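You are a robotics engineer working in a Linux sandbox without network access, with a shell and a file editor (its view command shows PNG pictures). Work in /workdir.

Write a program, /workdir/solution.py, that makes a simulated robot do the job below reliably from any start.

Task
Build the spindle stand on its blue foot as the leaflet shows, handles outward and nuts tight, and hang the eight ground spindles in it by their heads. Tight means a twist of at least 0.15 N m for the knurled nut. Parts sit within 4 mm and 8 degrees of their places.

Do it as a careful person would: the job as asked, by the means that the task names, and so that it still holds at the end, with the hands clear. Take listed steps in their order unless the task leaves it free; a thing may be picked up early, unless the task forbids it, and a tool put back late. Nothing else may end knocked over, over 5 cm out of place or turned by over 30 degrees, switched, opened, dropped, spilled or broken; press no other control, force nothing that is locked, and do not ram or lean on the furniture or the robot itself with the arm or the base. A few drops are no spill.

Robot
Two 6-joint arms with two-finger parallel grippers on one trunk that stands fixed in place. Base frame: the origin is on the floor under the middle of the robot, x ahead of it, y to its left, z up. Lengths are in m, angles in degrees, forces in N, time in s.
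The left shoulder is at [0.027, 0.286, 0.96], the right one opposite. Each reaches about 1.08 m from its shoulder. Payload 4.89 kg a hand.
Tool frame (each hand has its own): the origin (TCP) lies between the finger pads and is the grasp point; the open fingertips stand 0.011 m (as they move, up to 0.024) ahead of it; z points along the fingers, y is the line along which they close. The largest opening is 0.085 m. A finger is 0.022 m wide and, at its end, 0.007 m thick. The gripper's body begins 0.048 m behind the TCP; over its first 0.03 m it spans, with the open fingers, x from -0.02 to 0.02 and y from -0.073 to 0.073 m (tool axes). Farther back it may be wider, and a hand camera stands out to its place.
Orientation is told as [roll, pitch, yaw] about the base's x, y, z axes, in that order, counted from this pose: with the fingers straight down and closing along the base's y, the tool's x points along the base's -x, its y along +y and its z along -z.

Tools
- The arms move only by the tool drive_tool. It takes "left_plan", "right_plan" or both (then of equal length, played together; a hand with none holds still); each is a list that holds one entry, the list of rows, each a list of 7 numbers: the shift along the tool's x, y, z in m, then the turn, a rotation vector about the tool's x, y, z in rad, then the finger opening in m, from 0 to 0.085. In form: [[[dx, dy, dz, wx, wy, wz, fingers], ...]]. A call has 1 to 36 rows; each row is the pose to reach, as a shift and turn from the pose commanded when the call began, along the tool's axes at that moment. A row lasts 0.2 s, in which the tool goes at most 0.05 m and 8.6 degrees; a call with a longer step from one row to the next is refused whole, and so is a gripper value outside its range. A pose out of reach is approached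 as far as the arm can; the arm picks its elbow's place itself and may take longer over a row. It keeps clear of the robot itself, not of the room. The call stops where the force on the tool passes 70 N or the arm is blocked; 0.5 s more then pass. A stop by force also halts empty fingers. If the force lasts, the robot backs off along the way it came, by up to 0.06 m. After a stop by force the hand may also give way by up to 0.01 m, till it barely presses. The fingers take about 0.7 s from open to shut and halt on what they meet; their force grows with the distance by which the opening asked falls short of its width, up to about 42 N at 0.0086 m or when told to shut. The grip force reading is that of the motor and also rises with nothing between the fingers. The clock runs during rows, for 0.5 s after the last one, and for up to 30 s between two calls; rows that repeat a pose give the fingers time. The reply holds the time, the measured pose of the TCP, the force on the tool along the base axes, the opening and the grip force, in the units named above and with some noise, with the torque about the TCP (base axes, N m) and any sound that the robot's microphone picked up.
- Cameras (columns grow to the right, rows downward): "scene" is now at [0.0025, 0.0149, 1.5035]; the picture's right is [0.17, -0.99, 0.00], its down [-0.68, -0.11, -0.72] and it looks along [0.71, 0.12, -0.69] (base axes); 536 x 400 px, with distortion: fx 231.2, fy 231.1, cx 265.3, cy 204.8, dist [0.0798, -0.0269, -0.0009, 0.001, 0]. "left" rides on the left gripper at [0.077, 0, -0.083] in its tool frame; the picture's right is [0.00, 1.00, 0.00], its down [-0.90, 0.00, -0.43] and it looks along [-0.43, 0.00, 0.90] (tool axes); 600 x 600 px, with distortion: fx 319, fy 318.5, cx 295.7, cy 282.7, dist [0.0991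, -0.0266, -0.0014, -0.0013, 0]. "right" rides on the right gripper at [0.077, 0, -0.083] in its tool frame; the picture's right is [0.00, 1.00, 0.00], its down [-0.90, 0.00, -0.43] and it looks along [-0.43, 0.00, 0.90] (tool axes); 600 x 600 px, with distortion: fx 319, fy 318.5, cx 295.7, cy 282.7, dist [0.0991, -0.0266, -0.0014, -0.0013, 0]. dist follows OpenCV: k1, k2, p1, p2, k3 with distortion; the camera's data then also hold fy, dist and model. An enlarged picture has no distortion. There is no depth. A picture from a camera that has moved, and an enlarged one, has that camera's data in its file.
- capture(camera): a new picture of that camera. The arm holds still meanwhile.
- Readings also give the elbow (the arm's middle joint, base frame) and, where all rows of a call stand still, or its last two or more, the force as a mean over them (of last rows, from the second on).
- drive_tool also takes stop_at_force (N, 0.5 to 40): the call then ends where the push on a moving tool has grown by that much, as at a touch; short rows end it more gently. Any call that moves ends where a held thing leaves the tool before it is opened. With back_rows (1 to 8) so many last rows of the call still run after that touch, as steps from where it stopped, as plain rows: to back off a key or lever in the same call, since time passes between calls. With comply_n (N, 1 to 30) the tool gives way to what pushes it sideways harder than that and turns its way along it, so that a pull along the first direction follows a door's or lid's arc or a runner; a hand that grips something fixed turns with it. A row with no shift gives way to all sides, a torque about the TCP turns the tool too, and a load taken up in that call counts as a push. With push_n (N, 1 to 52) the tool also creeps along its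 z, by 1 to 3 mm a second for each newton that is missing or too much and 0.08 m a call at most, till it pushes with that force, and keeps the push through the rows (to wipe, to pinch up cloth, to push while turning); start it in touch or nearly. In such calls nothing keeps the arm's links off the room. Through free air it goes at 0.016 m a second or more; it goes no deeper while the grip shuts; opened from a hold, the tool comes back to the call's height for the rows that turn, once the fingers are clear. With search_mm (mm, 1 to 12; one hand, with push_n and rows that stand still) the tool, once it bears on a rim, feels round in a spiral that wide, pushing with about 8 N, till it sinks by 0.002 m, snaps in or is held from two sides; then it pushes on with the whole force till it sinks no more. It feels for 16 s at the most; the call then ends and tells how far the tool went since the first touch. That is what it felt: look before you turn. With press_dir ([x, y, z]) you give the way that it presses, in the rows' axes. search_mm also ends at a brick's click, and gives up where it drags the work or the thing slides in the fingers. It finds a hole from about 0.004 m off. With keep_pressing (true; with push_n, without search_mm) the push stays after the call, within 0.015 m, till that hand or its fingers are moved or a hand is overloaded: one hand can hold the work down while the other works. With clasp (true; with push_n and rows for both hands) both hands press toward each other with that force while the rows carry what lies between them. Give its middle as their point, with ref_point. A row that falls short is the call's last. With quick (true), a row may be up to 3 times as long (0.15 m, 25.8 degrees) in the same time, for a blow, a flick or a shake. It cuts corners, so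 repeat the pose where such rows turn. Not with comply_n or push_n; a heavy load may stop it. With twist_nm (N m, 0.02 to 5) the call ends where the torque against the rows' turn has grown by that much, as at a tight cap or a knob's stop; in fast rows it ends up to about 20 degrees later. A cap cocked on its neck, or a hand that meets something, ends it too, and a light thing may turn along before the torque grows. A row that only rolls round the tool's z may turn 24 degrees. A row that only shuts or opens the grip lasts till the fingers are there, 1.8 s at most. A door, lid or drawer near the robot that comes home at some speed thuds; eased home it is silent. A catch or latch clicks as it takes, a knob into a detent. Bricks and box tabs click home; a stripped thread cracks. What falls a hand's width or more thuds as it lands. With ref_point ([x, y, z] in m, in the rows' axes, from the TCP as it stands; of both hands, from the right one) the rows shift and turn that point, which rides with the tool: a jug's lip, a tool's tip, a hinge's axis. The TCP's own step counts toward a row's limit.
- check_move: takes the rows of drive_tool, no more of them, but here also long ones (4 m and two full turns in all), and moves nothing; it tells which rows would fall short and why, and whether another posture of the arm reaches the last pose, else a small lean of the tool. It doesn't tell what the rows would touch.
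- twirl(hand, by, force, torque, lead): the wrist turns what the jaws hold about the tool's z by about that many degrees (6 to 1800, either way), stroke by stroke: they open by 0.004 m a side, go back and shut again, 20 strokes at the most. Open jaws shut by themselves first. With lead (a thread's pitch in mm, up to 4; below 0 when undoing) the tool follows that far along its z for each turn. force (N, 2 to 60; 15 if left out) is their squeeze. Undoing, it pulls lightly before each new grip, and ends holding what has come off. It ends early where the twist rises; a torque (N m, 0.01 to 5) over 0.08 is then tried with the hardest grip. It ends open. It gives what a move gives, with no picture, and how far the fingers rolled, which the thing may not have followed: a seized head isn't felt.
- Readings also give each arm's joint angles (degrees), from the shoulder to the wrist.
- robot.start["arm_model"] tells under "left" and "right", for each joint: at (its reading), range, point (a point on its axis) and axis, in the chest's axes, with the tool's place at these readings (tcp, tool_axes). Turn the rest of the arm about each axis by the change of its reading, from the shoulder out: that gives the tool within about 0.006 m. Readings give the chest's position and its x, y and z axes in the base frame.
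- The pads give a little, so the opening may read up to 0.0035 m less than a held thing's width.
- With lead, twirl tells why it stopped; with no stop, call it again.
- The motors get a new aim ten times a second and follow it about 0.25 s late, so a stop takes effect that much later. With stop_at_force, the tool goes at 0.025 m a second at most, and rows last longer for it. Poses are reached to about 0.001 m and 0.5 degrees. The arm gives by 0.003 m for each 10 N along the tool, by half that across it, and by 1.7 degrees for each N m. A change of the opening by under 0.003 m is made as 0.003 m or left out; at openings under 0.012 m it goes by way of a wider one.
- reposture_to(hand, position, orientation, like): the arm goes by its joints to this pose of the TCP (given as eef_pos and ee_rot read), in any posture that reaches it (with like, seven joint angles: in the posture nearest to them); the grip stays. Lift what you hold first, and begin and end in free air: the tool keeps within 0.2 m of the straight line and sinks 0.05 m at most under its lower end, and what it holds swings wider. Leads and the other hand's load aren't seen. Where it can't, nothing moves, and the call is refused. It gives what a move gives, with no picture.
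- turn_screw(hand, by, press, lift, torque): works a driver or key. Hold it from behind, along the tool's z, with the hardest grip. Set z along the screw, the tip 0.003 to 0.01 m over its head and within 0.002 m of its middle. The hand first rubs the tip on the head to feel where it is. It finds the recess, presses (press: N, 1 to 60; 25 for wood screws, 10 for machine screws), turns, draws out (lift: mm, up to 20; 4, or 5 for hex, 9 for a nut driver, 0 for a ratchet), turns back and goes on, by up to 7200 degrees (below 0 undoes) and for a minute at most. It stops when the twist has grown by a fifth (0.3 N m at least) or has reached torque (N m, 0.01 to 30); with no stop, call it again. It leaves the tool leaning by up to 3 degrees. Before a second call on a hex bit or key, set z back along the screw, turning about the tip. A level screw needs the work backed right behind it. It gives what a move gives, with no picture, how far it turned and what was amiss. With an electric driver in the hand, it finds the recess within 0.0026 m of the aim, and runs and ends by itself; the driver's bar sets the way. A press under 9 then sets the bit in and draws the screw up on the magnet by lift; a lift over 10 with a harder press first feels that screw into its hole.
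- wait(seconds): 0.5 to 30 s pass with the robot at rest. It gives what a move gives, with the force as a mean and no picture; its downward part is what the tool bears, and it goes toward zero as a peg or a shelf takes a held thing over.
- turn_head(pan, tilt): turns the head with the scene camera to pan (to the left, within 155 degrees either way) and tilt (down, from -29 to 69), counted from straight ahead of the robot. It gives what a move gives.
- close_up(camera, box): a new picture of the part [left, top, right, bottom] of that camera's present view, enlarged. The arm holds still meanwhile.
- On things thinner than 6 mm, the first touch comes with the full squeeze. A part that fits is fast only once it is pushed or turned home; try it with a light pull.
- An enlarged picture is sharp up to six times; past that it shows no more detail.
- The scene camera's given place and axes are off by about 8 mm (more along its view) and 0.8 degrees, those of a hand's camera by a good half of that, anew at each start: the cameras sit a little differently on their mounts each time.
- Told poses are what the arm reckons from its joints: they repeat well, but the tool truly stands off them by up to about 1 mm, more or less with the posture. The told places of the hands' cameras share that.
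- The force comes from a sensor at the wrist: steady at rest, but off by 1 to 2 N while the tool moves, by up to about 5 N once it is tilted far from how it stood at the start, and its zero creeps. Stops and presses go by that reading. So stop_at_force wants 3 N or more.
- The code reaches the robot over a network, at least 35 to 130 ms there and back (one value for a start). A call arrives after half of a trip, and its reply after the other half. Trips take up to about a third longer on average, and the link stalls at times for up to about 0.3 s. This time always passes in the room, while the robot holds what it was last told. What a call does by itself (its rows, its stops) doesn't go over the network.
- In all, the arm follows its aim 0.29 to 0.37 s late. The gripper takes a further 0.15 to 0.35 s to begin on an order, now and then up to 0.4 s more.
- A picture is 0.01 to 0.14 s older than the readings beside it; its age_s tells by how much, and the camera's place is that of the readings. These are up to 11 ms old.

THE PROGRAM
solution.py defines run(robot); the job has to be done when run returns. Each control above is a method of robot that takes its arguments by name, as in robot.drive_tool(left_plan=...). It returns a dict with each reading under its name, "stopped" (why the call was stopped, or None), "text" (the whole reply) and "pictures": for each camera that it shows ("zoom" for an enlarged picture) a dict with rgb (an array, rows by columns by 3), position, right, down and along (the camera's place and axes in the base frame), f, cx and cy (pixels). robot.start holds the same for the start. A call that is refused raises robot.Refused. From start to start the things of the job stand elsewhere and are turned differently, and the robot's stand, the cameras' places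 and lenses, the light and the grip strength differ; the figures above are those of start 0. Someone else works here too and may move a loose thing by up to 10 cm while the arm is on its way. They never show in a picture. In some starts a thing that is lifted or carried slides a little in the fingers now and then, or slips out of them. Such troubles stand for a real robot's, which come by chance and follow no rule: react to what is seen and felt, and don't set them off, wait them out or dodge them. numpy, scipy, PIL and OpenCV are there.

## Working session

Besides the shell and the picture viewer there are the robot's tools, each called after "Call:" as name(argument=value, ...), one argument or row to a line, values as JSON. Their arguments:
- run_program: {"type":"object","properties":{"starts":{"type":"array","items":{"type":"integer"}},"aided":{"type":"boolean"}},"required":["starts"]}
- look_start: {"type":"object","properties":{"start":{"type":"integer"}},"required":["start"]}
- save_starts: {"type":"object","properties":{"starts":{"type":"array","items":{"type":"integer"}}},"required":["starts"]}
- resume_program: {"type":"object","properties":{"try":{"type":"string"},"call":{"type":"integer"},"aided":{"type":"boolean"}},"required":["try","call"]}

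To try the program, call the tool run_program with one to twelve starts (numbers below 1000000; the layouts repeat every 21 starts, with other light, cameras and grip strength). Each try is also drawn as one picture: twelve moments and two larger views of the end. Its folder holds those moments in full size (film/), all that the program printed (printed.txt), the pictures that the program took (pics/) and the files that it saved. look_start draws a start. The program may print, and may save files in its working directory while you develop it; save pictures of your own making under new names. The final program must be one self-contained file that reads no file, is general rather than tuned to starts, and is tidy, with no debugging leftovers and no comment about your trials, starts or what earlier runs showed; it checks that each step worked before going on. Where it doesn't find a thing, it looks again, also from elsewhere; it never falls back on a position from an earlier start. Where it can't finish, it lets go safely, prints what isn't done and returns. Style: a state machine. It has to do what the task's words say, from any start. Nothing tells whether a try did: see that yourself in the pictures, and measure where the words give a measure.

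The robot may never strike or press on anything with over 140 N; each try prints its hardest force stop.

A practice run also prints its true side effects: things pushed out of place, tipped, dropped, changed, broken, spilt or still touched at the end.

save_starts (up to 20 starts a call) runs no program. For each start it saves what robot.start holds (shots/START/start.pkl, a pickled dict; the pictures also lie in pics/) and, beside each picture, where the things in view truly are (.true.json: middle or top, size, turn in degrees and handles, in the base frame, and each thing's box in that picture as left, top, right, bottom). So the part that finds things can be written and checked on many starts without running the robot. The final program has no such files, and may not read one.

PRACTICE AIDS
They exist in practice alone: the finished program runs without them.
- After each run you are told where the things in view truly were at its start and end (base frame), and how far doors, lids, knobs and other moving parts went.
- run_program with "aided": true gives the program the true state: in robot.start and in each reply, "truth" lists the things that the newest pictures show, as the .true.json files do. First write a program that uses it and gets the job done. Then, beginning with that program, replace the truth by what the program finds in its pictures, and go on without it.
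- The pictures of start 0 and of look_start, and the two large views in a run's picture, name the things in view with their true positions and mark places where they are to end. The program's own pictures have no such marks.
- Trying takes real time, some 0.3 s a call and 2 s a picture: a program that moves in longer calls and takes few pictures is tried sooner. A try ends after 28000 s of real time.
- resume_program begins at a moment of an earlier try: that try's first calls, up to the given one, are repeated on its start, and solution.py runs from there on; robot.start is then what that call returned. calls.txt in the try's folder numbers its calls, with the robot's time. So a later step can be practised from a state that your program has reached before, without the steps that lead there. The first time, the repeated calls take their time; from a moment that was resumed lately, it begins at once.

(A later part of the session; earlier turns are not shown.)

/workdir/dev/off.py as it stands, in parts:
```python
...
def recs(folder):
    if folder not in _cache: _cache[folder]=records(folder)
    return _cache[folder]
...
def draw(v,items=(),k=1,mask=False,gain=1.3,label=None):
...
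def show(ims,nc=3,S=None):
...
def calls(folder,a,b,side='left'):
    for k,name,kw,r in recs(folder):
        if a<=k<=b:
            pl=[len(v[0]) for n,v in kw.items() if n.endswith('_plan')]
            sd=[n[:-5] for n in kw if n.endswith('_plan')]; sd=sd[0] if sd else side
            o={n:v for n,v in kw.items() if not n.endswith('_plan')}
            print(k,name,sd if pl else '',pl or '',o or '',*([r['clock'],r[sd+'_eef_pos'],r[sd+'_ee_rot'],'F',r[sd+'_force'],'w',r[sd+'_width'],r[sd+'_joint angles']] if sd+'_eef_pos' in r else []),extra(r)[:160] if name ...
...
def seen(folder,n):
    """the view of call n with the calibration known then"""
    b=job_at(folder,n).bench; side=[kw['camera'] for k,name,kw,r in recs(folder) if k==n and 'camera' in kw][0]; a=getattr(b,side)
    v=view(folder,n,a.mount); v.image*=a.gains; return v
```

```bash
cd /workdir && cat src/50_bench.py src/55_hands.py
```

```text
# ---------------------------------------------------------------- the workplace

TRAVEL, LOW_TRAVEL, LOADED_SHIFT = 0.25, 0.055, 0.026
FROM_THE_FRONT = ((0, 0, 1.0), (25, 30, 1.15), (25, -30, 1.15))
FROM_LOW_DOWN = ((55, 0, 1.0),)
FROM_ALL_ROUND = ((20, 80, 1.0), (-20, 0, 1.0), (20, 0, 1.0), (20, -80, 1.0))
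TABLE_TINTS = (0.02, -0.2)
PARKED = {"left": Pose([0.52, 0.48, 1.1], tool_axes()), "right": Pose([0.48, -0.42, 1.08], tool_axes())}


def distances(points, boxes):
    """How far each point is from the nearest of some boxes, each a pose and half sizes."""
    least = np.full(np.shape(points)[:-1], np.inf)
    for box, half in boxes:
        outside = np.maximum(np.abs(box.inverse()(points)) - half, 0)
        least = np.minimum(least, np.sqrt((outside * outside).sum(-1)))
    return least


def room(poses, width, boxes):
    """For each pose of a hand, its least distance from the boxes."""
    centres, radii = hand_balls(width)
    return (distances(np.array([pose(centres) for pose in poses]), boxes) - radii).min(1)


class Bench:
    """What is known of the workplace, and ways to look at it and to move about in it."""

    def __init__(self, robot):
        self.link = Link(robot)
        self.left, self.right = Arm(self.link, "left"), Arm(self.link, "right")
        self.stand = self.rack = self.rails = None
        self.standing_legs, self.loose_nuts, self.false_nuts = [], [], []
        self.racked_spindles = list(range(len(SPINDLE_SLOTS)))
        self.legs_in, self.handles_on, self.nuts_on, self.nuts_tight, self.spindles_in = [], [], [], [], []
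        self.plate_on = False

    @property
    def top(self):
        return self.left.top

    # -- room

    def tall_things(self):
        leg = (0.007, 0.007, LEG_LENGTH / 2)
        boxes = [(pose @ Pose(Z * LEG_LENGTH / 2), leg) for pose in self.standing_legs]
        if self.rack is not None:
            boxes.append((self.rack @ Pose([0.29, 0.0, 0.1]), (0.05, 0.18, 0.12)))
        if self.stand is not None:
            parts = [(corner - 0.015 * Z, (0.012, 0.012, 0.015)) for corner in CORNERS]
            parts += [(CORNERS[k] + 0.05 * Z, leg) for k in self.legs_in]
            # The room under the plate and the handles counts as taken: a hand could not rise from there.
            parts += [(0.068 * Z, (0.108, 0.064, 0.038))] * self.plate_on
            parts += [([x * end, 0, 0.073], half) for end in self.handles_on
                      for x, half in ((0.095, (0.009, 0.062, 0.043)), (0.12, (0.013, 0.034, 0.043)))]
            parts += [(CORNERS[k] + 0.124 * Z, (0.011, 0.011, 0.008)) for k in self.nuts_on]
            parts += [(HOLES[k] + 0.064 * Z, (0.006, 0.006, SPINDLE_LENGTH / 2)) for k in self.spindles_in]
            boxes += [(self.stand @ Pose(middle), half) for middle, half in parts]
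        return boxes

    def all_things(self, arm):
        """The tall things and the low ones, at the heights at which this arm sees them."""
        def relief(pose, base, blocks):
            frame = Pose(at_height(pose.p, arm.top + base), pose.R)
            return [(frame @ Pose([x, y, 0]), (a, b, height)) for x, y, a, b, height in blocks]

        front = 0.42 if self.rack is None else self.rack.p[0] - 0.2
        boxes = self.tall_things() + [(Pose([front + 0.5, 0, arm.top - 0.1]), (0.5, 2.0, 0.1))]
        if self.stand is not None:
            boxes += relief(self.stand, 0, FOOT_RELIEF)
        if self.rails is not None:
            boxes += relief(self.rails, 0, RAILS_RELIEF)
        if self.rack is not None:
            boxes += relief(self.rack, 0, [(*RACK_BOARD[0], BOARD_HEIGHT)]) + relief(self.rack, BOARD_HEIGHT, RACK_RELIEF)
            rack = Pose(at_height(self.rack.p, arm.top + BOARD_HEIGHT), self.rack.R)
            boxes += [(rack @ SPINDLE_SLOTS[k] @ Pose(Z * SPINDLE_LENGTH / 2), (0.005, 0.005, SPINDLE_LENGTH / 2))
                      for k in self.racked_spindles]
            neighbour = Pose([front + 0.36, rack.p[1] - 0.68, arm.top - 0.1])
            boxes.append((neighbour, (0.5, 0.5, 0.1)))
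        return boxes

    def other(self, arm):
        return self.right if arm is self.left else self.left

    def arms_for(self, place):
        """Both arms, first the one that works at a place: the right one at the rack, the left one at the stand."""
        return (self.left, self.right) if self.rack.inverse()(place)[1] > 0.22 else (self.right, self.left)

    def allows(self, arm, *poses):
        """Whether the arm reaches these poses with its links clear of everything."""
        for pose in poses:
            q = arm.posture(pose)
            if q is None or distances(arm.links(q), self.all_things(arm)).min() < LINK_RADIUS + 0.01:
                return False
        return True

    def gaps(self, arm, postures):
        """For each posture, how far the arm and its load are from all things and from the other arm."""
        centres, radii = arm.balls(postures)
        (others,), their_radii = self.other(arm).balls([self.other(arm).joints])
        apart = [(cdist(own, others) - their_radii).min(1) for own in centres]
        over_plate = [(self.stand @ Pose(0.117 * Z), (0.108, 0.064, 0.018))] if self.plate_on else []
        return (np.minimum(distances(centres, self.all_things(arm) + over_plate), apart) - radii).min(1)

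    def climb(self, arm, q, height):
        """Postures from q up to a height, drawing back where the reach or the room needs it."""
        way, gap = [q], self.gaps(arm, [q])[0]
        while len(way) < 30:
            pose = arm.forward(way[-1])[0]
            if pose.p[2] >= height:
                break
            back, out = unit(level(arm.base - pose.p)), -pose.R[:, 2]
            compass = [about(Z, angle) @ back for angle in (0, 45, -45, 90, -90, 135, -135, 180)]
            for direction in (Z, Z + 0.5 * back, Z + out, out, *(rise * Z + aside for rise in (1, 0.3) for aside in compass)):
                q = arm.solve(pose.shifted(0.02 * unit(direction)), way[-1])
                if q is not None and arm.strain(q) <= arm.strain(way[-1]):
                    wider = self.gaps(arm, [q])[0]
                    if wider >= min(gap, 0.02) - 0.002:
                        way, gap = way + [q], wider
                        break
            else:
                break
        return way

    def route(self, arm, start, end):
        """Three runs of postures from one posture to another: up, across by the joints, and down."""
        for height in self.top + TRAVEL + np.arange(0, 0.21, 0.05):
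            up, down = self.climb(arm, start, height), self.climb(arm, end, height)[::-1]
            count = int(np.degrees(np.abs(down[0] - up[-1]) * [2, 2, 2, 1, 1, 0.7]).max()) + 2
            across = np.linspace(up[-1], down[0], count)
            gaps = self.gaps(arm, [*across[::3], across[-1]])
            if gaps.min() >= max(min(0.03, gaps[0] - 0.003, gaps[-1] - 0.003), 0.012):
                return up, across, down
        raise Setback(f"there is no free way for the {arm.side} arm")

    def low_route(self, arm, start, end):
        """Three runs of postures for a load: up, straight across no higher than is needed, and down; or None."""
        first, last = arm.forward(start)[0], arm.forward(end)[0]
        count = int(max(norm(level(last.p - first.p)) / 0.012, np.degrees(np.abs(end - start)).max() / 2.5)) + 2
        run, guides = 0.012 * np.arange(count), np.linspace(start, end, count)
        line = [Pose(level(p), arm.forward(q)[0].R) for p, q in zip(np.linspace(first.p, last.p, count), guides)]
        at_start, at_end = np.minimum(self.gaps(arm, [start, end]) - 0.002, 0.02)
        needs = np.minimum(np.minimum(at_start + 0.25 * run, 0.018 + 0.25 * run[::-1]), 0.025)

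        def posture(k, z, need):
            q = arm.solve(line[k].shifted(z * Z), guides[k])
            easy = q is not None and arm.strain(q) <= max(arm.strain(start), 0.03)
            return q if easy and self.gaps(arm, [q])[0] >= need else None

        outline = np.vstack([hand_balls(arm.width)[0], arm.load])
        heights = np.max([first.p[2] - run, last.p[2] - run[::-1],
                          [self.top + LOW_TRAVEL - pose(outline)[:, 2].min() for pose in line]], axis=0)
        for k in [*range(count), *reversed(range(count)), *range(count)]:
            z = next((z for z in heights[k] + np.arange(0, 0.25, 0.008) if posture(k, z, needs[k]) is not None), None)
            if z is None:
                return None
            heights = np.maximum(heights, z - np.abs(run - run[k]))
        runs = [[posture(0, z, at_start) for z in np.arange(first.p[2], heights[0] + 0.004, 0.008)],
                [posture(k, z, need) for k, (z, need) in enumerate(zip(heights, needs))],
                [posture(-1, z, at_end) for z in np.arange(last.p[2], heights[-1] + 0.004, 0.008)[::-1]]]
        return None if any(q is None for run in runs for q in run) else runs

    def go(self, arm, goal, opening=None):
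        """Travel to a pose through free air; slowly and low over the bench with a part in the hand."""
        if opening is not None:
            arm.opening = opening
        loaded = arm.opening == 0
        step = LOADED_SHIFT if loaded else ROW_SHIFT
        if norm(level(goal.p - arm.pose.p)) < 0.03 and turn_between(goal, arm.pose) < 10:
            return arm.move(goal, step)
        start, end = arm.solve(arm.pose, arm.joints), arm.posture(goal)
        start = arm.joints if start is None else start
        if end is None:
            raise Setback(f"the {arm.side} arm cannot reach its goal")
        rows = []
        for run in (loaded and self.low_route(arm, start, end)) or self.route(arm, start, end):
            if len(run) > 1:
                rows += rows[-1:] + thinned([arm.forward(q)[0] for q in run], step)
        arm.fly(rows[:-1] + [goal])

    def park(self, arm):
        if norm(arm.pose.p - PARKED[arm.side].p) > 0.02:
            self.go(arm, PARKED[arm.side])

    def call_up(self, arm):
        """Make way for one arm by parking the other."""
        self.park(self.other(arm))
        return arm

    def clear(self, arm, keep_hold=False):
        """Let go, unless told to keep hold, and rise straight up out of the work."""
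        if arm.opening == 0 and not keep_hold:
            arm.grip(min(arm.width + 0.012, FULL_OPEN))
        if arm.pose.R[2, 2] > -0.6 and not keep_hold:
            arm.shift(-0.04 * arm.pose.R[:, 2], stop_at_force=15)
        way = self.climb(arm, arm.joints, self.top + TRAVEL)
        if len(way) > 1:
            told = arm.forward(way[0])[0].inverse() @ arm.pose
            arm.play([arm.forward(q)[0] @ told for q in way[1:]], stop_at_force=20)

    def stand_aside(self, arm):
        """Take a part in the left hand up and out of the other hand's view of the stand."""
        here = arm.pose
        self.go(arm, Pose([min(here.p[0], 0.64), self.stand.p[1] + 0.28, self.top + TRAVEL + 0.06], here.R))

    def put_down(self, arm):
        """Lower what the hand still holds onto the bench beside the stand, and let go."""
        if arm.opening == 0 and arm.width > 0.003:
            self.clear(arm, keep_hold=True)
            spot = self.stand.p + [0.02, 0.27, 0] if arm is self.left else self.rack([0, -0.22, 0])
            self.go(arm, Pose(at_height(spot, self.top + TRAVEL), arm.pose.R))
            arm.shift(-TRAVEL * Z, stop_at_force=6)
            arm.grip(arm.width + 0.015)

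    def vantage(self, arm, target, distance, lean=0, turn=0, roll=0):
        """A free pose within reach from which the arm's camera sees the target, or None."""
        for farther, more in product((1.0, 1.2, 1.45), range(0, 61, 10)):
            axes = tool_axes(arm.bearing(target) + turn, min(lean + more, 60), roll)
            pose = viewpoint(target, distance * farther, axes)
            if room([pose], FULL_OPEN, self.all_things(arm))[0] > 0.025 and self.allows(arm, pose):
                return pose
        return None

    def visit(self, arm, target, distance, opening=FULL_OPEN, **how):
        """Take the arm's camera to where it sees a place."""
        pose = self.vantage(arm, target, distance, **how)
        if pose is None:
            raise Setback(f"the {arm.side} camera cannot get a view of the place")
        self.go(arm, pose, 0 if arm.opening == 0 else opening)

    def view(self, arm, target, distance, **how):
        self.visit(arm, target, distance, **how)
        return arm.look()

    def views(self, arm, target, distance, sides=FROM_THE_FRONT):
        """Pictures of a place from one side after another, for as long as they are asked for."""
        for lean, turn, farther in sides:
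            if self.vantage(arm, target, distance * farther, lean, turn) is not None:
                yield self.view(arm, target, distance * farther, lean=lean, turn=turn)

    # -- the stand

    def foot_in(self, view, near, half):
        """The foot's pose as one picture shows it, or None."""
        centre = at_height(near, self.top + 0.012)
        pose, score = find_flat([view], is_blue, FOOT_BOXES, centre, half, 0.004, np.arange(-180, 0, 3), 0.02)
        if score < 0.4:
            return None
        yaw = pose.yaw if self.stand is None else self.stand.yaw + wrap(pose.yaw - self.stand.yaw, 180)
        pose = Pose(at_height(pose.p, self.top + FOOT_HEIGHT), about(Z, yaw))
        pose = scan([view], foot_outline(self.legs_in), pose, 0.012, 3, 0.0 if self.legs_in else 0.018)
        pose, share = follow([view], foot_with(self.legs_in), pose, 0, 0, leeway(0.004, 0.004, 0.006, 1, 1, 2))
        note("foot", pose.p, pose.yaw, score, share)
        return pose if share > 0.45 else None

    def balance(self, arm, view, foot):
        """Take a camera's colour cast from the bare table round the foot."""
        plan = Plan(at_height(foot.p, self.top), 0.2, 0.004)
        colours, seen = plan.colours(view)
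        beyond = (np.abs(foot.inverse()(plan.points))[..., :2] - [0.125, 0.08]).max(-1)
        red, blue, _ = tints(colours[seen & (beyond > 0.012) & (beyond < 0.035)])
        if len(red) > 100:
            cast = np.clip([np.median(red), np.median(blue)] - np.array(TABLE_TINTS), -0.3, 0.3)
            change = np.exp([-cast[0], 0, -cast[1]], dtype=np.float32)
            arm.gains, view.image = arm.gains * change, view.image * change

    def find_foot(self):
        """Look for the foot all over the bench."""
        for place in ([0.76, 0.17], [0.72, 0.4], [0.72, -0.05]):
            target = np.array([*place, self.top])
            for view in self.views(self.left, target, 0.42):
                foot = self.foot_in(view, target, 0.45)
                if foot is not None:
                    self.stand = Pose(at_height(foot.p, self.top + FOOT_HEIGHT), about(Z, foot.yaw))
                    self.balance(self.left, view, foot)
                    return
        raise Setback("the foot was not found")

    def calibrate(self, arm):
        """Find how the arm's camera truly sits on it, from views of the foot; returns the foot's pose."""
        arm.mount, views, poses = np.zeros(6), [], []
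        for lean, turn, roll in ((0, 0, 90), (0, 0, 0), (0, 0, -90), (35, -25, -30), (45, 0, 0), (35, 25, 30)):
            if self.vantage(arm, self.stand.p, 0.25, lean, turn, roll) is None:
                continue
            view = self.view(arm, self.stand.p, 0.25, lean=lean, turn=turn, roll=roll)
            foot = self.foot_in(view, self.stand.p, 0.3)
            if foot is not None:
                views.append(view)
                poses.append(foot)
        if len(views) < 4:
            raise Setback("too few pictures showed the foot")
        mount, foot, misfit = calibrate(views, poses, foot_with([]))
        note("calibrated", arm.side, len(views), mount[:3] * 1e3, np.degrees(mount[3:]), foot.p, foot.yaw, misfit)
        if misfit > 0.0009:
            raise Setback("the foot did not stay in one place")
        self.balance(arm, views[1], foot)
        arm.mount, arm.top = mount, foot.p[2] - FOOT_HEIGHT
        return Pose(foot.p, about(Z, foot.yaw))

    def follow_plate(self, view, reach=0.006):
        """Measure the stand again by the plate that lies on it."""
        guess = self.stand @ Pose(PLATE_TOP * Z)
        plate, share = follow([view], plate_with(self.handles_on, self.spindles_in), guess, reach, 1, leeway(0.002, 0.002, yaw=0.4))
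        note("stand by plate", (plate.p - guess.p) * 1e3, plate.yaw - guess.yaw, share)
        if share < 0.4:
            raise Setback("the stand is no longer where it was")
        self.stand = plate @ Pose(-PLATE_TOP * Z)

    # -- the rack

    def find_rack(self):
        """Look for the board that holds the legs and the spindles; a finer measurement stays if it agrees."""
        target = at_height(self.stand.p - [0.02, 0.3, 0] if self.rack is None else self.rack.p, self.top + BOARD_HEIGHT)
        for view in self.views(self.right, target, 0.4):
            if self.rack is None:
                self.balance(self.right, view, self.stand)
            rack, score = find_flat([view], is_wood, RACK_BOARD, target, 0.36, 0.004, np.arange(-30, 31, 2), 0.02)
            note("rack", rack.p, rack.yaw, score)
            if score > 0.45:
                if self.rack is None or norm(rack.p - self.rack.p) > 0.012 or turn_between(rack, self.rack) > 4:
                    self.rack = rack
                return
        raise Setback("the rack was not found")

    def follow_rack(self, view):
        """Measure the rack again with the right camera; returns whether the picture bore it out."""
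        guess = Pose(at_height(self.rack.p, self.right.top + BOARD_HEIGHT), self.rack.R)
        rack, share = follow([view], block_shape, guess, 0.012, 2, leeway(0.002, 0.002, yaw=1))
        note("rack by block", (rack.p - guess.p) * 1e3, rack.yaw - guess.yaw, share)
        if share > 0.5:
            self.rack = rack
        return share > 0.5


# ---------------------------------------------------------------- taking hold


def sight(view, shape, pose, kept, name, reach=0.005):
    """Measure a part again just before it is taken; it may have shifted, but not along `kept`."""
    start = Pose(pose.p, rotation(swing(Z, kept)))
    inner = start.inverse() @ pose
    moved, share = follow([view], lambda eye: shape(inner.inverse()(eye)).placed(inner), start, reach, 0,
                          leeway(0.002, 0.002))
    note(name, "close", (moved.p - pose.p) * 1e3, share)
    if share < 0.5:
        raise Setback(f"the {name} is no longer where it was")
    return moved @ inner


def take(arm, grasp, approach, width, slack=0.002):
    """Close in along the fingers, feeling for obstacles, and grip a thing of a known width."""
    opening, ahead = arm.opening, grasp.R[:, 2]
    arm.settle(grasp.shifted(-approach * ahead), along=ahead)
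    for _ in range(3):
        stopped = arm.shift(grasp.p - arm.pose.p, stop_at_force=6)
        if not stopped or norm(grasp.p - arm.pose.p) < slack:
            if abs(arm.grip(0) - width) < 0.003:
                arm.last_grasp = arm.pose
                return
            note("width", arm.width)
            arm.grip(opening)
            break
        note("met", (grasp.p - arm.pose.p) * 1e3, arm.force)
        arm.shift(-0.004 * ahead)
    arm.shift(-approach * ahead)
    arm.failed_grasps.append(grasp)
    raise Setback("the fingers could not take hold")


def lift(arm, rise, name):
    """Raise the part that has just been taken, and check that it came along."""
    width = arm.width
    arm.shift(rise, step=0.01)
    check_hold(arm, width, name)


def set_down(bench, arm, place, over=0.035):
    """Bring the hand to a pose, or as near it from above as what it holds allows, and let go."""
    bench.go(arm, place.shifted(over * Z))
    arm.shift(-(over + 0.004) * Z, step=0.003, stop_at_force=5)
    note("set down", (arm.pose.p - place.p) * 1e3, arm.force)
    arm.grip(arm.width + 0.012)
    arm.shift(0.035 * unit(Z - arm.pose.R[:, 2]), step=0.01)


def among_nuts(bench, arm):
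    return bench.all_things(arm) + [(nut, (0.011, 0.011, 0.011)) for nut in bench.loose_nuts]


def cramp(gap):
    return (np.maximum(0.004 - gap, 0) / 0.003) ** 2


def holds(arm, width):
    return arm.opening == 0 and abs(arm.width - width) < 0.003


def check_hold(arm, width, name):
    if not holds(arm, width):
        raise Setback(f"the {name} has left the hand")
```

```bash
cd /workdir && cat src/70_spindles.py src/90_job.py
```

```text
# ---------------------------------------------------------------- step 6: the spindles


def head_face(eye):
    """The end face of a spindle's head, with its dark centre hole."""
    return joined([circle(SPINDLE_LENGTH * Z, 0.0045, 24), circle(SPINDLE_LENGTH * Z, 0.0015, 16, 1)])


def tip_shape(eye):
    """A spindle's lower end, seen steeply from above."""
    rim = circle(0.0012 * Z, 0.004, 40)
    return joined([rim[rim.across @ unit(level(eye)) > 0.1], rod_outline(eye, 0.004, 0.002, 0.03, 6)])


def find_spindles(bench):
    """Take stock of the spindles in their slots; one that has been put back must lie the right way round."""
    def score(steel, bed):
        slides = np.outer(np.arange(-0.008, 0.009, 0.002), Z)
        return silhouette([steel], SPINDLE.marks, bed(slides), bed(slides + Z)).max()

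    for view in bench.views(bench.right, bench.rack([0.07, 0, 0.02]), 0.3):
        if bench.follow_rack(view):
            steel, beds = steel_map(view, []), [bench.rack @ slot for slot in SPINDLE_SLOTS]
            note("slots", np.array([[score(steel, bed), score(steel, SPINDLE.reversed(bed))] for bed in beds]).T.round(2).tolist())
            bench.racked_spindles = [k for k, bed in enumerate(beds) if score(steel, bed) > 0.4 and (
                k in bench.racked_spindles or score(steel, bed) > score(steel, SPINDLE.reversed(bed)) + 0.02)]
            return
    raise Setback("the rack is no longer where it was")


def fetch_lying_spindle(bench, spindle):
    """Take a loose spindle as it will be offered to the left hand; returns its pose in the right hand, or None."""
    ways = list(product((0.07, 0.05, 0.03), range(90, 131, 10), (0.0, 0.003, 0.008), [0]))
    for grasp, hold, width in rod_grasps(bench, bench.right, SPINDLE, spindle, ways):
        note("lying spindle", hold.p, grasp.R[:, 2])
        return take_rod(bench, bench.right, SPINDLE, grasp, hold, width)
    return None


def fetch_spindle(bench):
    """Take the spindle nearest to the stand by its shank; returns its pose in the right hand."""
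    arm, opening = bench.right, 0.019
    spindle = bench.rack @ SPINDLE_SLOTS[bench.racked_spindles.pop()]
    for lean in range(10, 46, 5):
        axes = tool_axes(heading(spindle.R[:, 2]), lean)
        grasp = Pose(spindle(0.063 * Z) + (0.008 - fingertip_lead(SHANK_WIDTH)) * axes[:, 2], axes)
        if bench.allows(arm, grasp, grasp.shifted(0.12 * Z)):
            break
    else:
        raise Setback("the spindle is out of reach")
    bench.go(arm, grasp.shifted(-0.035 * grasp.R[:, 2]), opening)
    seen = sight(arm.look(), spindle_shape, spindle, Z, "spindle", 0.009)
    take(arm, grasp.shifted(seen.p - spindle.p), 0.035, SHANK_WIDTH)
    held = arm.pose.inverse() @ seen
    arm.load = held(rod_points(SPINDLE_LENGTH))
    lift(arm, 0.04 * Z, "spindle")
    return held


def head_grasp(spindle, across):
    """The grasp on a spindle's head from beyond its end, with the camera on the side of `across`."""
    ahead = -spindle.R[:, 2]
    side = unit(across - (across @ ahead) * ahead)
    return Pose(spindle((SHANK + 0.008 + fingertip_lead(HEAD_WIDTH)) * Z),
                np.column_stack([side, np.cross(ahead, side), ahead]))


def offered_spindle(giver, taker, spindle):
    """Measure the spindle that one hand offers to the other; it may have swung or slid in the fingers."""
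    seen, share = find_head(taker.look_at([spindle(0.126 * Z)], 60), spindle, 0.008)
    if share < 0.7:
        opening = taker.opening
        taker.grip(0.07)
        view, pads = taker.look_at([spindle(0.126 * Z)], 120), giver.pose(0.016 * Z)
        swung = [spindle.turned(np.radians(angle) * giver.pose.R[:, 1], pads) for angle in range(-32, 33, 8)]
        seen, share = max((find_head(view, pose, 0.007, 0.012) for pose in swung), key=lambda fit: fit[1])
        taker.grip(opening)
    note("offered", spindle.inverse()(seen.p) * 1e3, share)
    if share < 0.62:
        raise Setback("the spindle's head is not where it should be")
    return seen


def pass_spindle(bench, held):
    """Hand the spindle's head from the right hand to the left; returns its pose in the left hand."""
    giver, taker = bench.right, bench.left
    lean = 90 - angle_between(held.R[:, 2], Z)
    for x, tilt, head, y in product((0.04, 0.005, -0.03), (45, 55, 65), (75, 90, 60), (0.04, 0.08, 0.0)):
        offer = Pose(bench.rack([x, y, 0.17]), tool_axes(head, lean + 90 - tilt))
        grasp = head_grasp(offer @ held, offer.R[:, 1])
        before, waiting = (grasp.shifted(-back * grasp.R[:, 2]) for back in (0.035, 0.065))
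        if (bench.allows(giver, offer) and bench.allows(taker, grasp, before, waiting)
                and room([grasp, offer], 0.03, bench.all_things(taker)).min() > 0.015):
            break
    else:
        raise Setback("the hands cannot meet")
    bench.go(giver, offer)
    check_hold(giver, SHANK_WIDTH, "spindle")
    bench.go(taker, waiting, 0.026)
    taker.move(before)
    seen = offered_spindle(giver, taker, giver.pose @ held)
    take(taker, head_grasp(seen, giver.pose.R[:, 1]), 0.035, HEAD_WIDTH)
    note("both", taker.force, giver.force)
    held = taker.pose.inverse() @ seen
    taker.load = held(rod_points(SPINDLE_LENGTH))
    giver.grip(0.03)
    giver.shift(-0.06 * giver.pose.R[:, 2])
    return held


def find_head(view, spindle, reach, depth=0.0):
    """A spindle's pose, shifted to where a picture shows its head's face; and how well it does."""
    spindle = scan([view], head_face, spindle, reach, 0, depth, 0.0005)
    spindle = refine([view], head_face, spindle, leeway(0.001, 0.001, 0.002), (0.0008, 0.0005, 0.0003))
    return spindle, agreement([view], head_face, spindle, 0.0002)


def hangs(view, mouth):
    """Whether a picture shows a spindle's head resting on the mouth of a hole."""
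    place = Pose(mouth - SHANK * Z)
    seen, share = find_head(view, place, 0.002)
    note("  hangs", (seen.p - place.p) * 1e3, share)
    return share > 0.6 and norm(seen.p - place.p) < 0.0035


def hanging_spindle(view, guess):
    """Measure the spindle that hangs from the hand, by its head's face and by its tip."""
    head, share = find_head(view, guess, 0.008)
    if share < 0.5:
        raise Setback("the spindle does not sit in the fingers as it should")
    tip = scan([view], tip_shape, head, 0.004, step=0.0005)
    tip = refine([view], tip_shape, tip, leeway(0.001, 0.001), (0.0008, 0.0005))
    note("spindle in hand", (head.p - guess.p) * 1e3, share, "tip", (tip.p - head.p) * 1e3, agreement([view], tip_shape, tip, 0.0004))
    lean = swing(head.R[:, 2], head(SPINDLE_LENGTH * Z) - tip.p)
    return Pose(tip.p, rotation(lean) @ head.R)


def hang_spindle(bench, held, hole):
    """Lower the spindle in the left hand through a hole until its head rests on the plate."""
    arm = bench.left

    def mouth():
        return bench.stand(HOLES[hole] + PLATE_TOP * Z)

    def hand_over(height):
        axes = tool_axes(bench.stand.yaw + 90)
        axes = rotation(swing(axes @ held.R[:, 2], Z)) @ axes
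        return Pose(mouth() + height * Z - axes @ held.p, axes)

    def depth():
        return (mouth() - (arm.pose @ held).p)[2]

    bench.go(arm, hand_over(0.048))
    for _ in range(4):
        check_hold(arm, HEAD_WIDTH, "spindle")
        spindle = arm.pose @ held
        view = arm.look_at([spindle.p, spindle(SPINDLE_LENGTH * Z), mouth()], 30)
        seen = scan([view], hole_shape, Pose(mouth()), 0.006, step=0.0007)
        seen, share = follow([view], hole_shape, seen, 0, 0, leeway(0.001, 0.001))
        note("hole", (seen.p - mouth()) * 1e3, share)
        if share < 0.6:
            raise Setback("the stand is no longer where it was")
        bench.stand = bench.stand.shifted(seen.p - mouth())
        held = arm.pose.inverse() @ hanging_spindle(view, spindle)
        arm.settle(hand_over(0.004), held.p, within=0.0003)
        arm.shift(-0.013 * Z, step=0.003, stop_at_force=4)
        note("down", ((arm.pose @ held).p - mouth()) * 1e3, arm.force)
        if depth() < 0.005:
            arm.feel(5, 0.003)
            note("felt", ((arm.pose @ held).p - mouth()) * 1e3, arm.force)
        if depth() > 0.004:
            break
        arm.move(hand_over(0.048), step=0.02)
    else:
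        raise Setback("the spindle would not enter its hole")
    arm.shift(-(SHANK + 0.003 - depth()) * Z, step=0.005, stop_at_force=6)
    note("hung", ((arm.pose @ held).p - mouth()) * 1e3, arm.force)
    arm.grip(0.021)
    arm.shift(0.05 * Z)
    if not hangs(arm.look_at([mouth() + 0.014 * Z], 50), mouth()):
        raise Setback("the spindle does not hang by its head")


# ---------------------------------------------------------------- the state machine

MOST_SETBACKS, MOST_TURNINGS = 7, 4


class State(Enum):
    SURVEY = auto()
    PLACE_FOOT = auto()
    CALIBRATE_RIGHT = auto()
    FETCH_LEG = auto()
    PICK_UP_LEG = auto()
    SEAT_LEG = auto()
    FETCH_PLATE = auto()
    SEAT_PLATE = auto()
    FETCH_HANDLE = auto()
    SEAT_HANDLE = auto()
    FIND_NUTS = auto()
    MEASURE_NUT = auto()
    TURN_NUT = auto()
    FETCH_NUT = auto()
    SET_NUT = auto()
    TIGHTEN_NUT = auto()
    FETCH_SPINDLE = auto()
    PICK_UP_SPINDLE = auto()
    PASS_SPINDLE = auto()
    HANG_SPINDLE = auto()
    RECOVER = auto()
    INSPECT = auto()
    GIVE_UP = auto()
    FINISH = auto()
    END = auto()


# The states that begin with a part in a hand: which hand, and how wide the part is there.
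CARRYING = {State.SEAT_LEG: ("left", LEG_SIDE), State.SEAT_PLATE: ("left", PLATE_THICKNESS),
            State.SEAT_HANDLE: ("left", BAR_WIDTH), State.SET_NUT: ("left", NUT_WIDTH),
            State.PASS_SPINDLE: ("right", SHANK_WIDTH), State.HANG_SPINDLE: ("left", HEAD_WIDTH)}


class Job:
    """Each state is a method that does one step, checks it, and returns the next state."""

    def __init__(self, bench):
        self.bench = bench
        self.state = State.SURVEY
        self.failures, self.turnings = [], 0
        self.least_lacking = np.inf
        self.foot_placed = self.right_calibrated = self.legs_found = False
        self.held = self.end = self.nut = None

    def run(self):
        while self.state is not State.END:
            checkpoint(self)
            try:
                self.state = getattr(self, self.state.name.lower())()
            except Exception as setback:
                note(setback if isinstance(setback, Setback) else __import__("traceback").format_exc())
                print(f"{self.state.name}: {setback}")
                self.state = self.after_setback()

    def after_setback(self):
        if self.state in (State.GIVE_UP, State.FINISH):
            return State.END
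        self.failures.append(self.failures[-1] if self.state is State.RECOVER else self.state)
        self.turnings = 0
        return State.RECOVER if len(self.failures) <= MOST_SETBACKS else State.GIVE_UP

    def left_to_do(self):
        """The steps in the leaflet's order, each with its first state and how many parts it still lacks."""
        bench = self.bench
        return [(State.PLACE_FOOT, "foot", int(not self.foot_placed)),
                (State.FETCH_LEG, "leg", len(CORNERS) - len(bench.legs_in)),
                (State.FETCH_PLATE, "plate", int(not bench.plate_on)),
                (State.FETCH_HANDLE, "handle", len(HANDLE_ENDS) - len(bench.handles_on)),
                (State.TIGHTEN_NUT, "tightening", len(bench.nuts_on) - len(bench.nuts_tight)),
                (State.FIND_NUTS, "nut", len(CORNERS) - len(bench.nuts_on)),
                (State.FETCH_SPINDLE, "spindle", len(HOLES) - len(bench.spindles_in))]

    def next_step(self):
        steps = [(state, count) for state, _, count in self.left_to_do() if count]
        lacking = sum(count for _, count in steps)
        if lacking < self.least_lacking:
            self.least_lacking, self.failures, self.turnings = lacking, [], 0
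            self.bench.left.failed_grasps, self.bench.right.failed_grasps = [], []
        if self.foot_placed and not self.right_calibrated:
            return State.CALIBRATE_RIGHT
        return steps[0][0] if steps else State.INSPECT

    def count_turning(self, name):
        self.turnings += 1
        if self.turnings > MOST_TURNINGS:
            raise Setback(f"the {name} would not come to lie as it should")

    # -- getting ready

    def survey(self):
        bench = self.bench
        bench.call_up(bench.left)
        bench.find_foot()
        bench.call_up(bench.right)
        bench.find_rack()
        bench.standing_legs = [bench.rack @ slot for slot in LEG_SLOTS]
        bench.stand = bench.calibrate(bench.call_up(bench.left))
        return self.next_step()

    def place_foot(self):
        bench = self.bench
        bench.call_up(bench.left)
        measure_foot(bench)
        pivot, goal = place_for_foot(bench, [bench.view(bench.left, bench.stand(-FOOT_HEIGHT * Z) - 0.03 * X, 0.45)])
        for _ in range(4):
            if norm(bench.stand.p - goal.p) < 0.012 and abs(wrap(bench.stand.yaw - goal.yaw)) < 6:
                self.foot_placed = True
                return self.next_step()
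            slide_foot(bench, pivot, goal)
            measure_foot(bench)
        raise Setback("the foot would not go to its place")

    def calibrate_right(self):
        self.bench.calibrate(self.bench.call_up(self.bench.right))
        self.right_calibrated = True
        return self.next_step()

    # -- the leaflet's steps

    def fetch_leg(self):
        bench = self.bench
        bench.call_up(bench.left)
        if not self.legs_found:
            find_legs(bench)
            self.legs_found = True
            if len(bench.standing_legs) + len(bench.legs_in) < len(CORNERS):
                return State.PICK_UP_LEG
        if not bench.standing_legs:
            raise Setback("no leg was found")
        self.held = fetch_leg(bench)
        return State.SEAT_LEG

    def pick_up_leg(self):
        """Take a leg that lies about; where it lies badly, lay it down elsewhere first."""
        leg = find_rod(self.bench, LEG)
        if leg is None:
            return State.FETCH_LEG
        self.held = fetch_lying_leg(self.bench, leg)
        if self.held is not None:
            return State.SEAT_LEG
        self.count_turning("leg")
        move_rod(self.bench, LEG, leg)
        return State.PICK_UP_LEG

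    def seat_leg(self):
        corner = first_missing(range(len(CORNERS)), self.bench.legs_in)
        seat_leg(self.bench, self.held, corner)
        self.bench.legs_in.append(corner)
        return self.next_step()

    def fetch_plate(self):
        """Take the plate; where it lies too low for that, lay it back on its rails first."""
        self.bench.call_up(self.bench.left)
        plate = find_plate(self.bench)
        self.held = fetch_plate(self.bench, plate)
        if self.held is not None:
            return State.SEAT_PLATE
        self.count_turning("plate")
        move_plate(self.bench, plate)
        return State.FETCH_PLATE

    def seat_plate(self):
        seat_plate(self.bench, self.held)
        self.bench.plate_on = True
        return self.next_step()

    def fetch_handle(self):
        self.bench.call_up(self.bench.left)
        self.held, self.end = fetch_handle(self.bench)
        return State.SEAT_HANDLE

    def seat_handle(self):
        seat_handle(self.bench, self.held, self.end)
        self.bench.handles_on.append(self.end)
        return self.next_step()

    def find_nuts(self):
        survey_nuts(self.bench)
        self.bench.loose_nuts.sort(key=lambda nut: nut.p[1])
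        return State.MEASURE_NUT

    def measure_nut(self):
        """Measure the next nut, and turn it first unless it can be taken as it stands; other brass is passed over."""
        bench = self.bench
        if not bench.loose_nuts:
            raise Setback("no nut could be made out")
        near = bench.loose_nuts.pop().p
        self.nut = next(filter(None, (measure_nut(bench, arm, near) for arm in bench.arms_for(near))), None)
        if self.nut is None:
            bench.false_nuts.append(Pose(near))
            return State.MEASURE_NUT
        upright = standing_flat(bench, self.nut)
        if upright is None or screwing_grasp(bench, upright) is None:
            return State.TURN_NUT
        self.nut = upright
        return State.FETCH_NUT

    def turn_nut(self):
        self.count_turning("nut")
        self.bench.loose_nuts.append(Pose(turn_nut(self.bench, self.nut)))
        return State.MEASURE_NUT

    def fetch_nut(self):
        self.bench.call_up(self.bench.left)
        self.held = fetch_nut(self.bench, self.nut)
        return State.SET_NUT

    def set_nut(self):
        corner = first_missing(range(len(CORNERS)), self.bench.nuts_on)
        set_nut(self.bench, self.held, corner)
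        self.bench.nuts_on.append(corner)
        return State.TIGHTEN_NUT

    def tighten_nut(self):
        corner = first_missing(self.bench.nuts_on[::-1], self.bench.nuts_tight)
        tighten_nut(self.bench, corner)
        self.bench.nuts_tight.append(corner)
        return self.next_step()

    def fetch_spindle(self):
        bench = self.bench
        bench.go(bench.left, Pose(bench.stand([-0.02, -0.05, 0.3]), tool_axes()))
        find_spindles(bench)
        astray = len(bench.racked_spindles) + len(bench.spindles_in) < len(HOLES)
        # After setbacks, a spindle that lies about and the next one in the rack are tried by turns.
        if not bench.racked_spindles or astray and len(self.failures) % 2:
            return State.PICK_UP_SPINDLE
        self.held = fetch_spindle(bench)
        return State.PASS_SPINDLE

    def pick_up_spindle(self):
        """Take a spindle that lies about; where it lies badly, lay it into the rack first."""
        spindle = find_rod(self.bench, SPINDLE)
        if spindle is None:
            raise Setback("a spindle was not found")
        self.held = fetch_lying_spindle(self.bench, spindle)
        if self.held is not None:
            return State.PASS_SPINDLE
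        self.count_turning("spindle")
        move_rod(self.bench, SPINDLE, spindle)
        return State.FETCH_SPINDLE

    def pass_spindle(self):
        self.held = pass_spindle(self.bench, self.held)
        return State.HANG_SPINDLE

    def hang_spindle(self):
        hole = first_missing(range(len(HOLES)), self.bench.spindles_in)
        hang_spindle(self.bench, self.held, hole)
        self.bench.spindles_in.append(hole)
        return self.next_step()

    # -- checks, setbacks and the end

    def inspect(self):
        """Look the finished stand over."""
        review_stand(self.bench, self.bench.call_up(self.bench.left))
        if self.next_step() is not State.INSPECT:
            raise Setback("a part is not in its place")
        return State.FINISH

    def empty_hand(self, arm):
        """Lay down what a hand carries: a leg or a spindle where it can be taken again, else where it came from."""
        bench, failed = self.bench, self.failures[-1]
        if arm.opening or arm.width < 0.003 or failed in (State.PLACE_FOOT, State.TIGHTEN_NUT):
            return
        if norm(arm.pose.p - arm.last_grasp.p) > 0.01:
            bench.clear(arm, keep_hold=True)
            rod = {State.SEAT_LEG: LEG, State.HANG_SPINDLE: SPINDLE}.get(failed)
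            try:
                set_down(bench, arm, resting_pose(bench, arm, rod, self.held) if rod else arm.last_grasp)
            except Setback:
                bench.put_down(arm)

    def free_hands(self, carrier=None):
        """Raise both hands out of the work, an open one first and out of the way; only the carrier keeps its part."""
        first, second = sorted((self.bench.left, self.bench.right), key=lambda arm: arm.opening == 0)
        for arm in (first, second):
            if arm is not carrier:
                self.empty_hand(arm)
            self.bench.clear(arm, keep_hold=arm is carrier)
            if arm is first and second.opening == 0 and norm(first.pose.p - second.pose.p) < 0.35:
                self.bench.park(first)

    def recover(self):
        """Get the hands clear, look at the stand again, and go on from what is found."""
        bench, failed, self.legs_found = self.bench, self.failures[-1], False
        side, width = CARRYING.get(failed, (None, 0.0))
        carrier = getattr(bench, side) if side and holds(getattr(bench, side), width) else None
        if self.failures.count(failed) % 2 == 0:
            carrier = None
        self.free_hands(carrier)
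        if failed is State.SURVEY:
            return State.SURVEY
        if not self.right_calibrated:
            bench.call_up(bench.left)
            measure_foot(bench)
            return State.PLACE_FOOT
        if carrier is None:
            bench.call_up(bench.right)
            bench.find_rack()
            review_stand(bench, bench.call_up(bench.left))
            return self.next_step()
        if carrier is bench.left:
            bench.stand_aside(carrier)
            locate_stand(bench, bench.right)
            bench.park(bench.right)
        return failed

    def give_up(self):
        print("Not done:", ", ".join(f"{count} x {name}" for _, name, count in self.left_to_do() if count) or "the last check")
        self.free_hands()
        return State.FINISH

    def finish(self):
        for arm in (self.bench.left, self.bench.right):
            self.bench.clear(arm)
            self.bench.park(arm)
        return State.END


def run(robot):
    Job(Bench(robot)).run()
```

```bash
cd /workdir && grep -n -A40 "== #1222" runs/039_start143/log.txt | cut -c1-220 | grep -v "hangs\|nut on stud" | head -50; grep -n "lying spindle\|move rod\|drag" runs/039_start143/log.txt; cat > /tmp/a.py <<'E'
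exec(open('dev/off.py').read())
f='039_start143'
calls(f,803,809,'right')
vs=[seen(f,n) for n in range(945,959) if any(k==n and r.get('pictures') for k,_,_,r in recs(f))]
show([draw(v) for v in vs],nc=2,S=600)
E
python3 /tmp/a.py
```

```text
630:== #1222 RECOVER t=2633 real=3258 cpu=207
631-#1226 rack [ 0.6795 -0.1804  0.7487] 4.0 0.9716
632-#1231 stand by yellow 0.8048 [0.6838 0.1225 0.8787] -84.8023 0.7745
645-#1235 review [0, 1, 2, 3] True [-1, 1] [0, 1, 2, 3] [0, 1, 2, 3] [0, 1, 2, 3, 4, 5, 6]
646-== #1235 FETCH_SPINDLE t=2659 real=3276 cpu=208
647-#1239 rack by block [ 0.1033 -0.2939  0.    ] -0.0297 0.6771
648-#1239 slots [[0.0, 0.0, 0.0, 0.0, 0.0, 0.0, 0.0, 0.0], [0.0, 0.0, 0.0, 0.0, 0.0, 0.0, 0.0, 0.0]]
649-== #1239 PICK_UP_SPINDLE t=2665 real=3280 cpu=208
650-#1253 spindles [(array([ 0.6611, -0.0205,  0.747 ]), array([0.9849, 0.1669, 0.045 ]), np.float64(0.73)), (array([0.6054, 0.0349, 0.7478]), array([ 0.0896, -0.9957, -0.0249]), np.float64(0.41)), (array([0.9287, 0.0413
651-#1266 spindles [(array([ 0.6612, -0.0204,  0.747 ]), array([0.9857, 0.1613, 0.049 ]), np.float64(0.77)), (array([ 0.6071, -0.0246,  0.8441]), array([-0.6253,  0.7743, -0.0971]), np.float64(0.22))]
652-#1266 move rod right [-0.0239  0.      0.012 ] [ 0.0483  0.0079 -0.9988] [ 0.7369 -0.0973  0.794 ] [ 0. -0. -1.]
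653-#1276 set down [0.3921 0.4938 4.2215] [-0.4  0.1  2.1]
654-== #1278 FETCH_SPINDLE t=2739 real=3346 cpu=220
655-#1283 rack by block [-0.1707 -0.0618  0.    ] 0.0145 0.6458
656-#1283 slots [[0.0, 0.0, 0.0, 0.0, 0.0, 0.0, 0.82, 0.0], [0.0, 0.0, 0.0, 0.0, 0.0, 0.0, 0.73, 0.0]]
657-#1286 spindle close [ 2.8658 -0.832   0.    ] 0.6852
658-== #1290 PASS_SPINDLE t=2755 real=3360 cpu=220
659-#1296 offered [ 0.3234 -1.366  -0.6333] 0.95
660-#1299 both [-0.1 -2.8  0.5] [1.  2.9 1.2]
661-== #1301 HANG_SPINDLE t=2772 real=3376 cpu=221
662-#1304 hole [ 0.4779 -0.0644  0.    ] 0.9583
663-#1304 spindle in hand [ 0.1406  0.3776 -0.4129] 1.0 tip [ 0.7283 -0.6372 -0.0018] 1.0
664-#1308 down [ 0.1294 -0.5716 -9.3946] [-0.2 -0.6 -0.3]
665-#1309 hung [   0.4794    0.0516 -112.8927] [-0.3 -0.7  2.5]
667-== #1312 INSPECT t=2791 real=3399 cpu=221
668-#1317 stand by yellow 0.7958 [0.684  0.1225 0.8787] -84.8994 0.75
420:#803 lying spindle [-0.0235  0.      0.0459] [ 0.139   0.2925 -0.9461]
652:#1266 move rod right [-0.0239  0.      0.012 ] [ 0.0483  0.0079 -0.9988] [ 0.7369 -0.0973  0.794 ] [ 0. -0. -1.]
803 capture   {'camera': 'right'} 
804 check_move right [19]  every row is in reach
805 drive_tool right [19]  1924.5 [0.6351, -0.0431, 0.801] [14.9, -11.5, 9.6] F [-0.3, 1.1, 1.2] w 0.0168 [17.2, 36.3, 0.0, 102.6, 152.2, 76.7, 7.6] 
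806 drive_tool right [3]  1925.8 [0.6341, -0.0423, 0.7993] [15.5, -11.0, 10.1] F [-0.6, 1.2, 0.7] w 0.0168 [17.0, 36.5, 0.0, 102.5, 151.8, 75.9, 7.0] 
807 drive_tool right [3] {'stop_at_force': 6} 1928.3 [0.6395, -0.032, 0.7687] [15.6, -11.0, 10.1] F [-0.1, 0.4, 1.4] w 0.0164 [17.8, 40.6, 0.0, 101.0, 154.6, 76.0, 7.8] stopped in row 3 (right hand): the force on the tool changed by as much as was asked; the commanded pose now lies on the row's line, as far along as the tool go
808 drive_tool right [1]  1929.8 [0.6394, -0.032, 0.7688] [15.5, -11.0, 10.1] F [0.1, 1.1, 0.8] w 0.0072 [17.8, 40.6, 0.0, 101.0, 154.6, 76.0, 7.8] 
809 drive_tool right [6]  1931.2 [0.6396, -0.0322, 0.8064] [15.5, -11.2, 10.2] F [0.2, 1.6, 0.2] w 0.0 [17.8, 36.7, 0.0, 100.7, 150.5, 76.1, 7.7] stopped in row 4 (right hand): the held thing left the tool; the commanded pose is now the measured one
```

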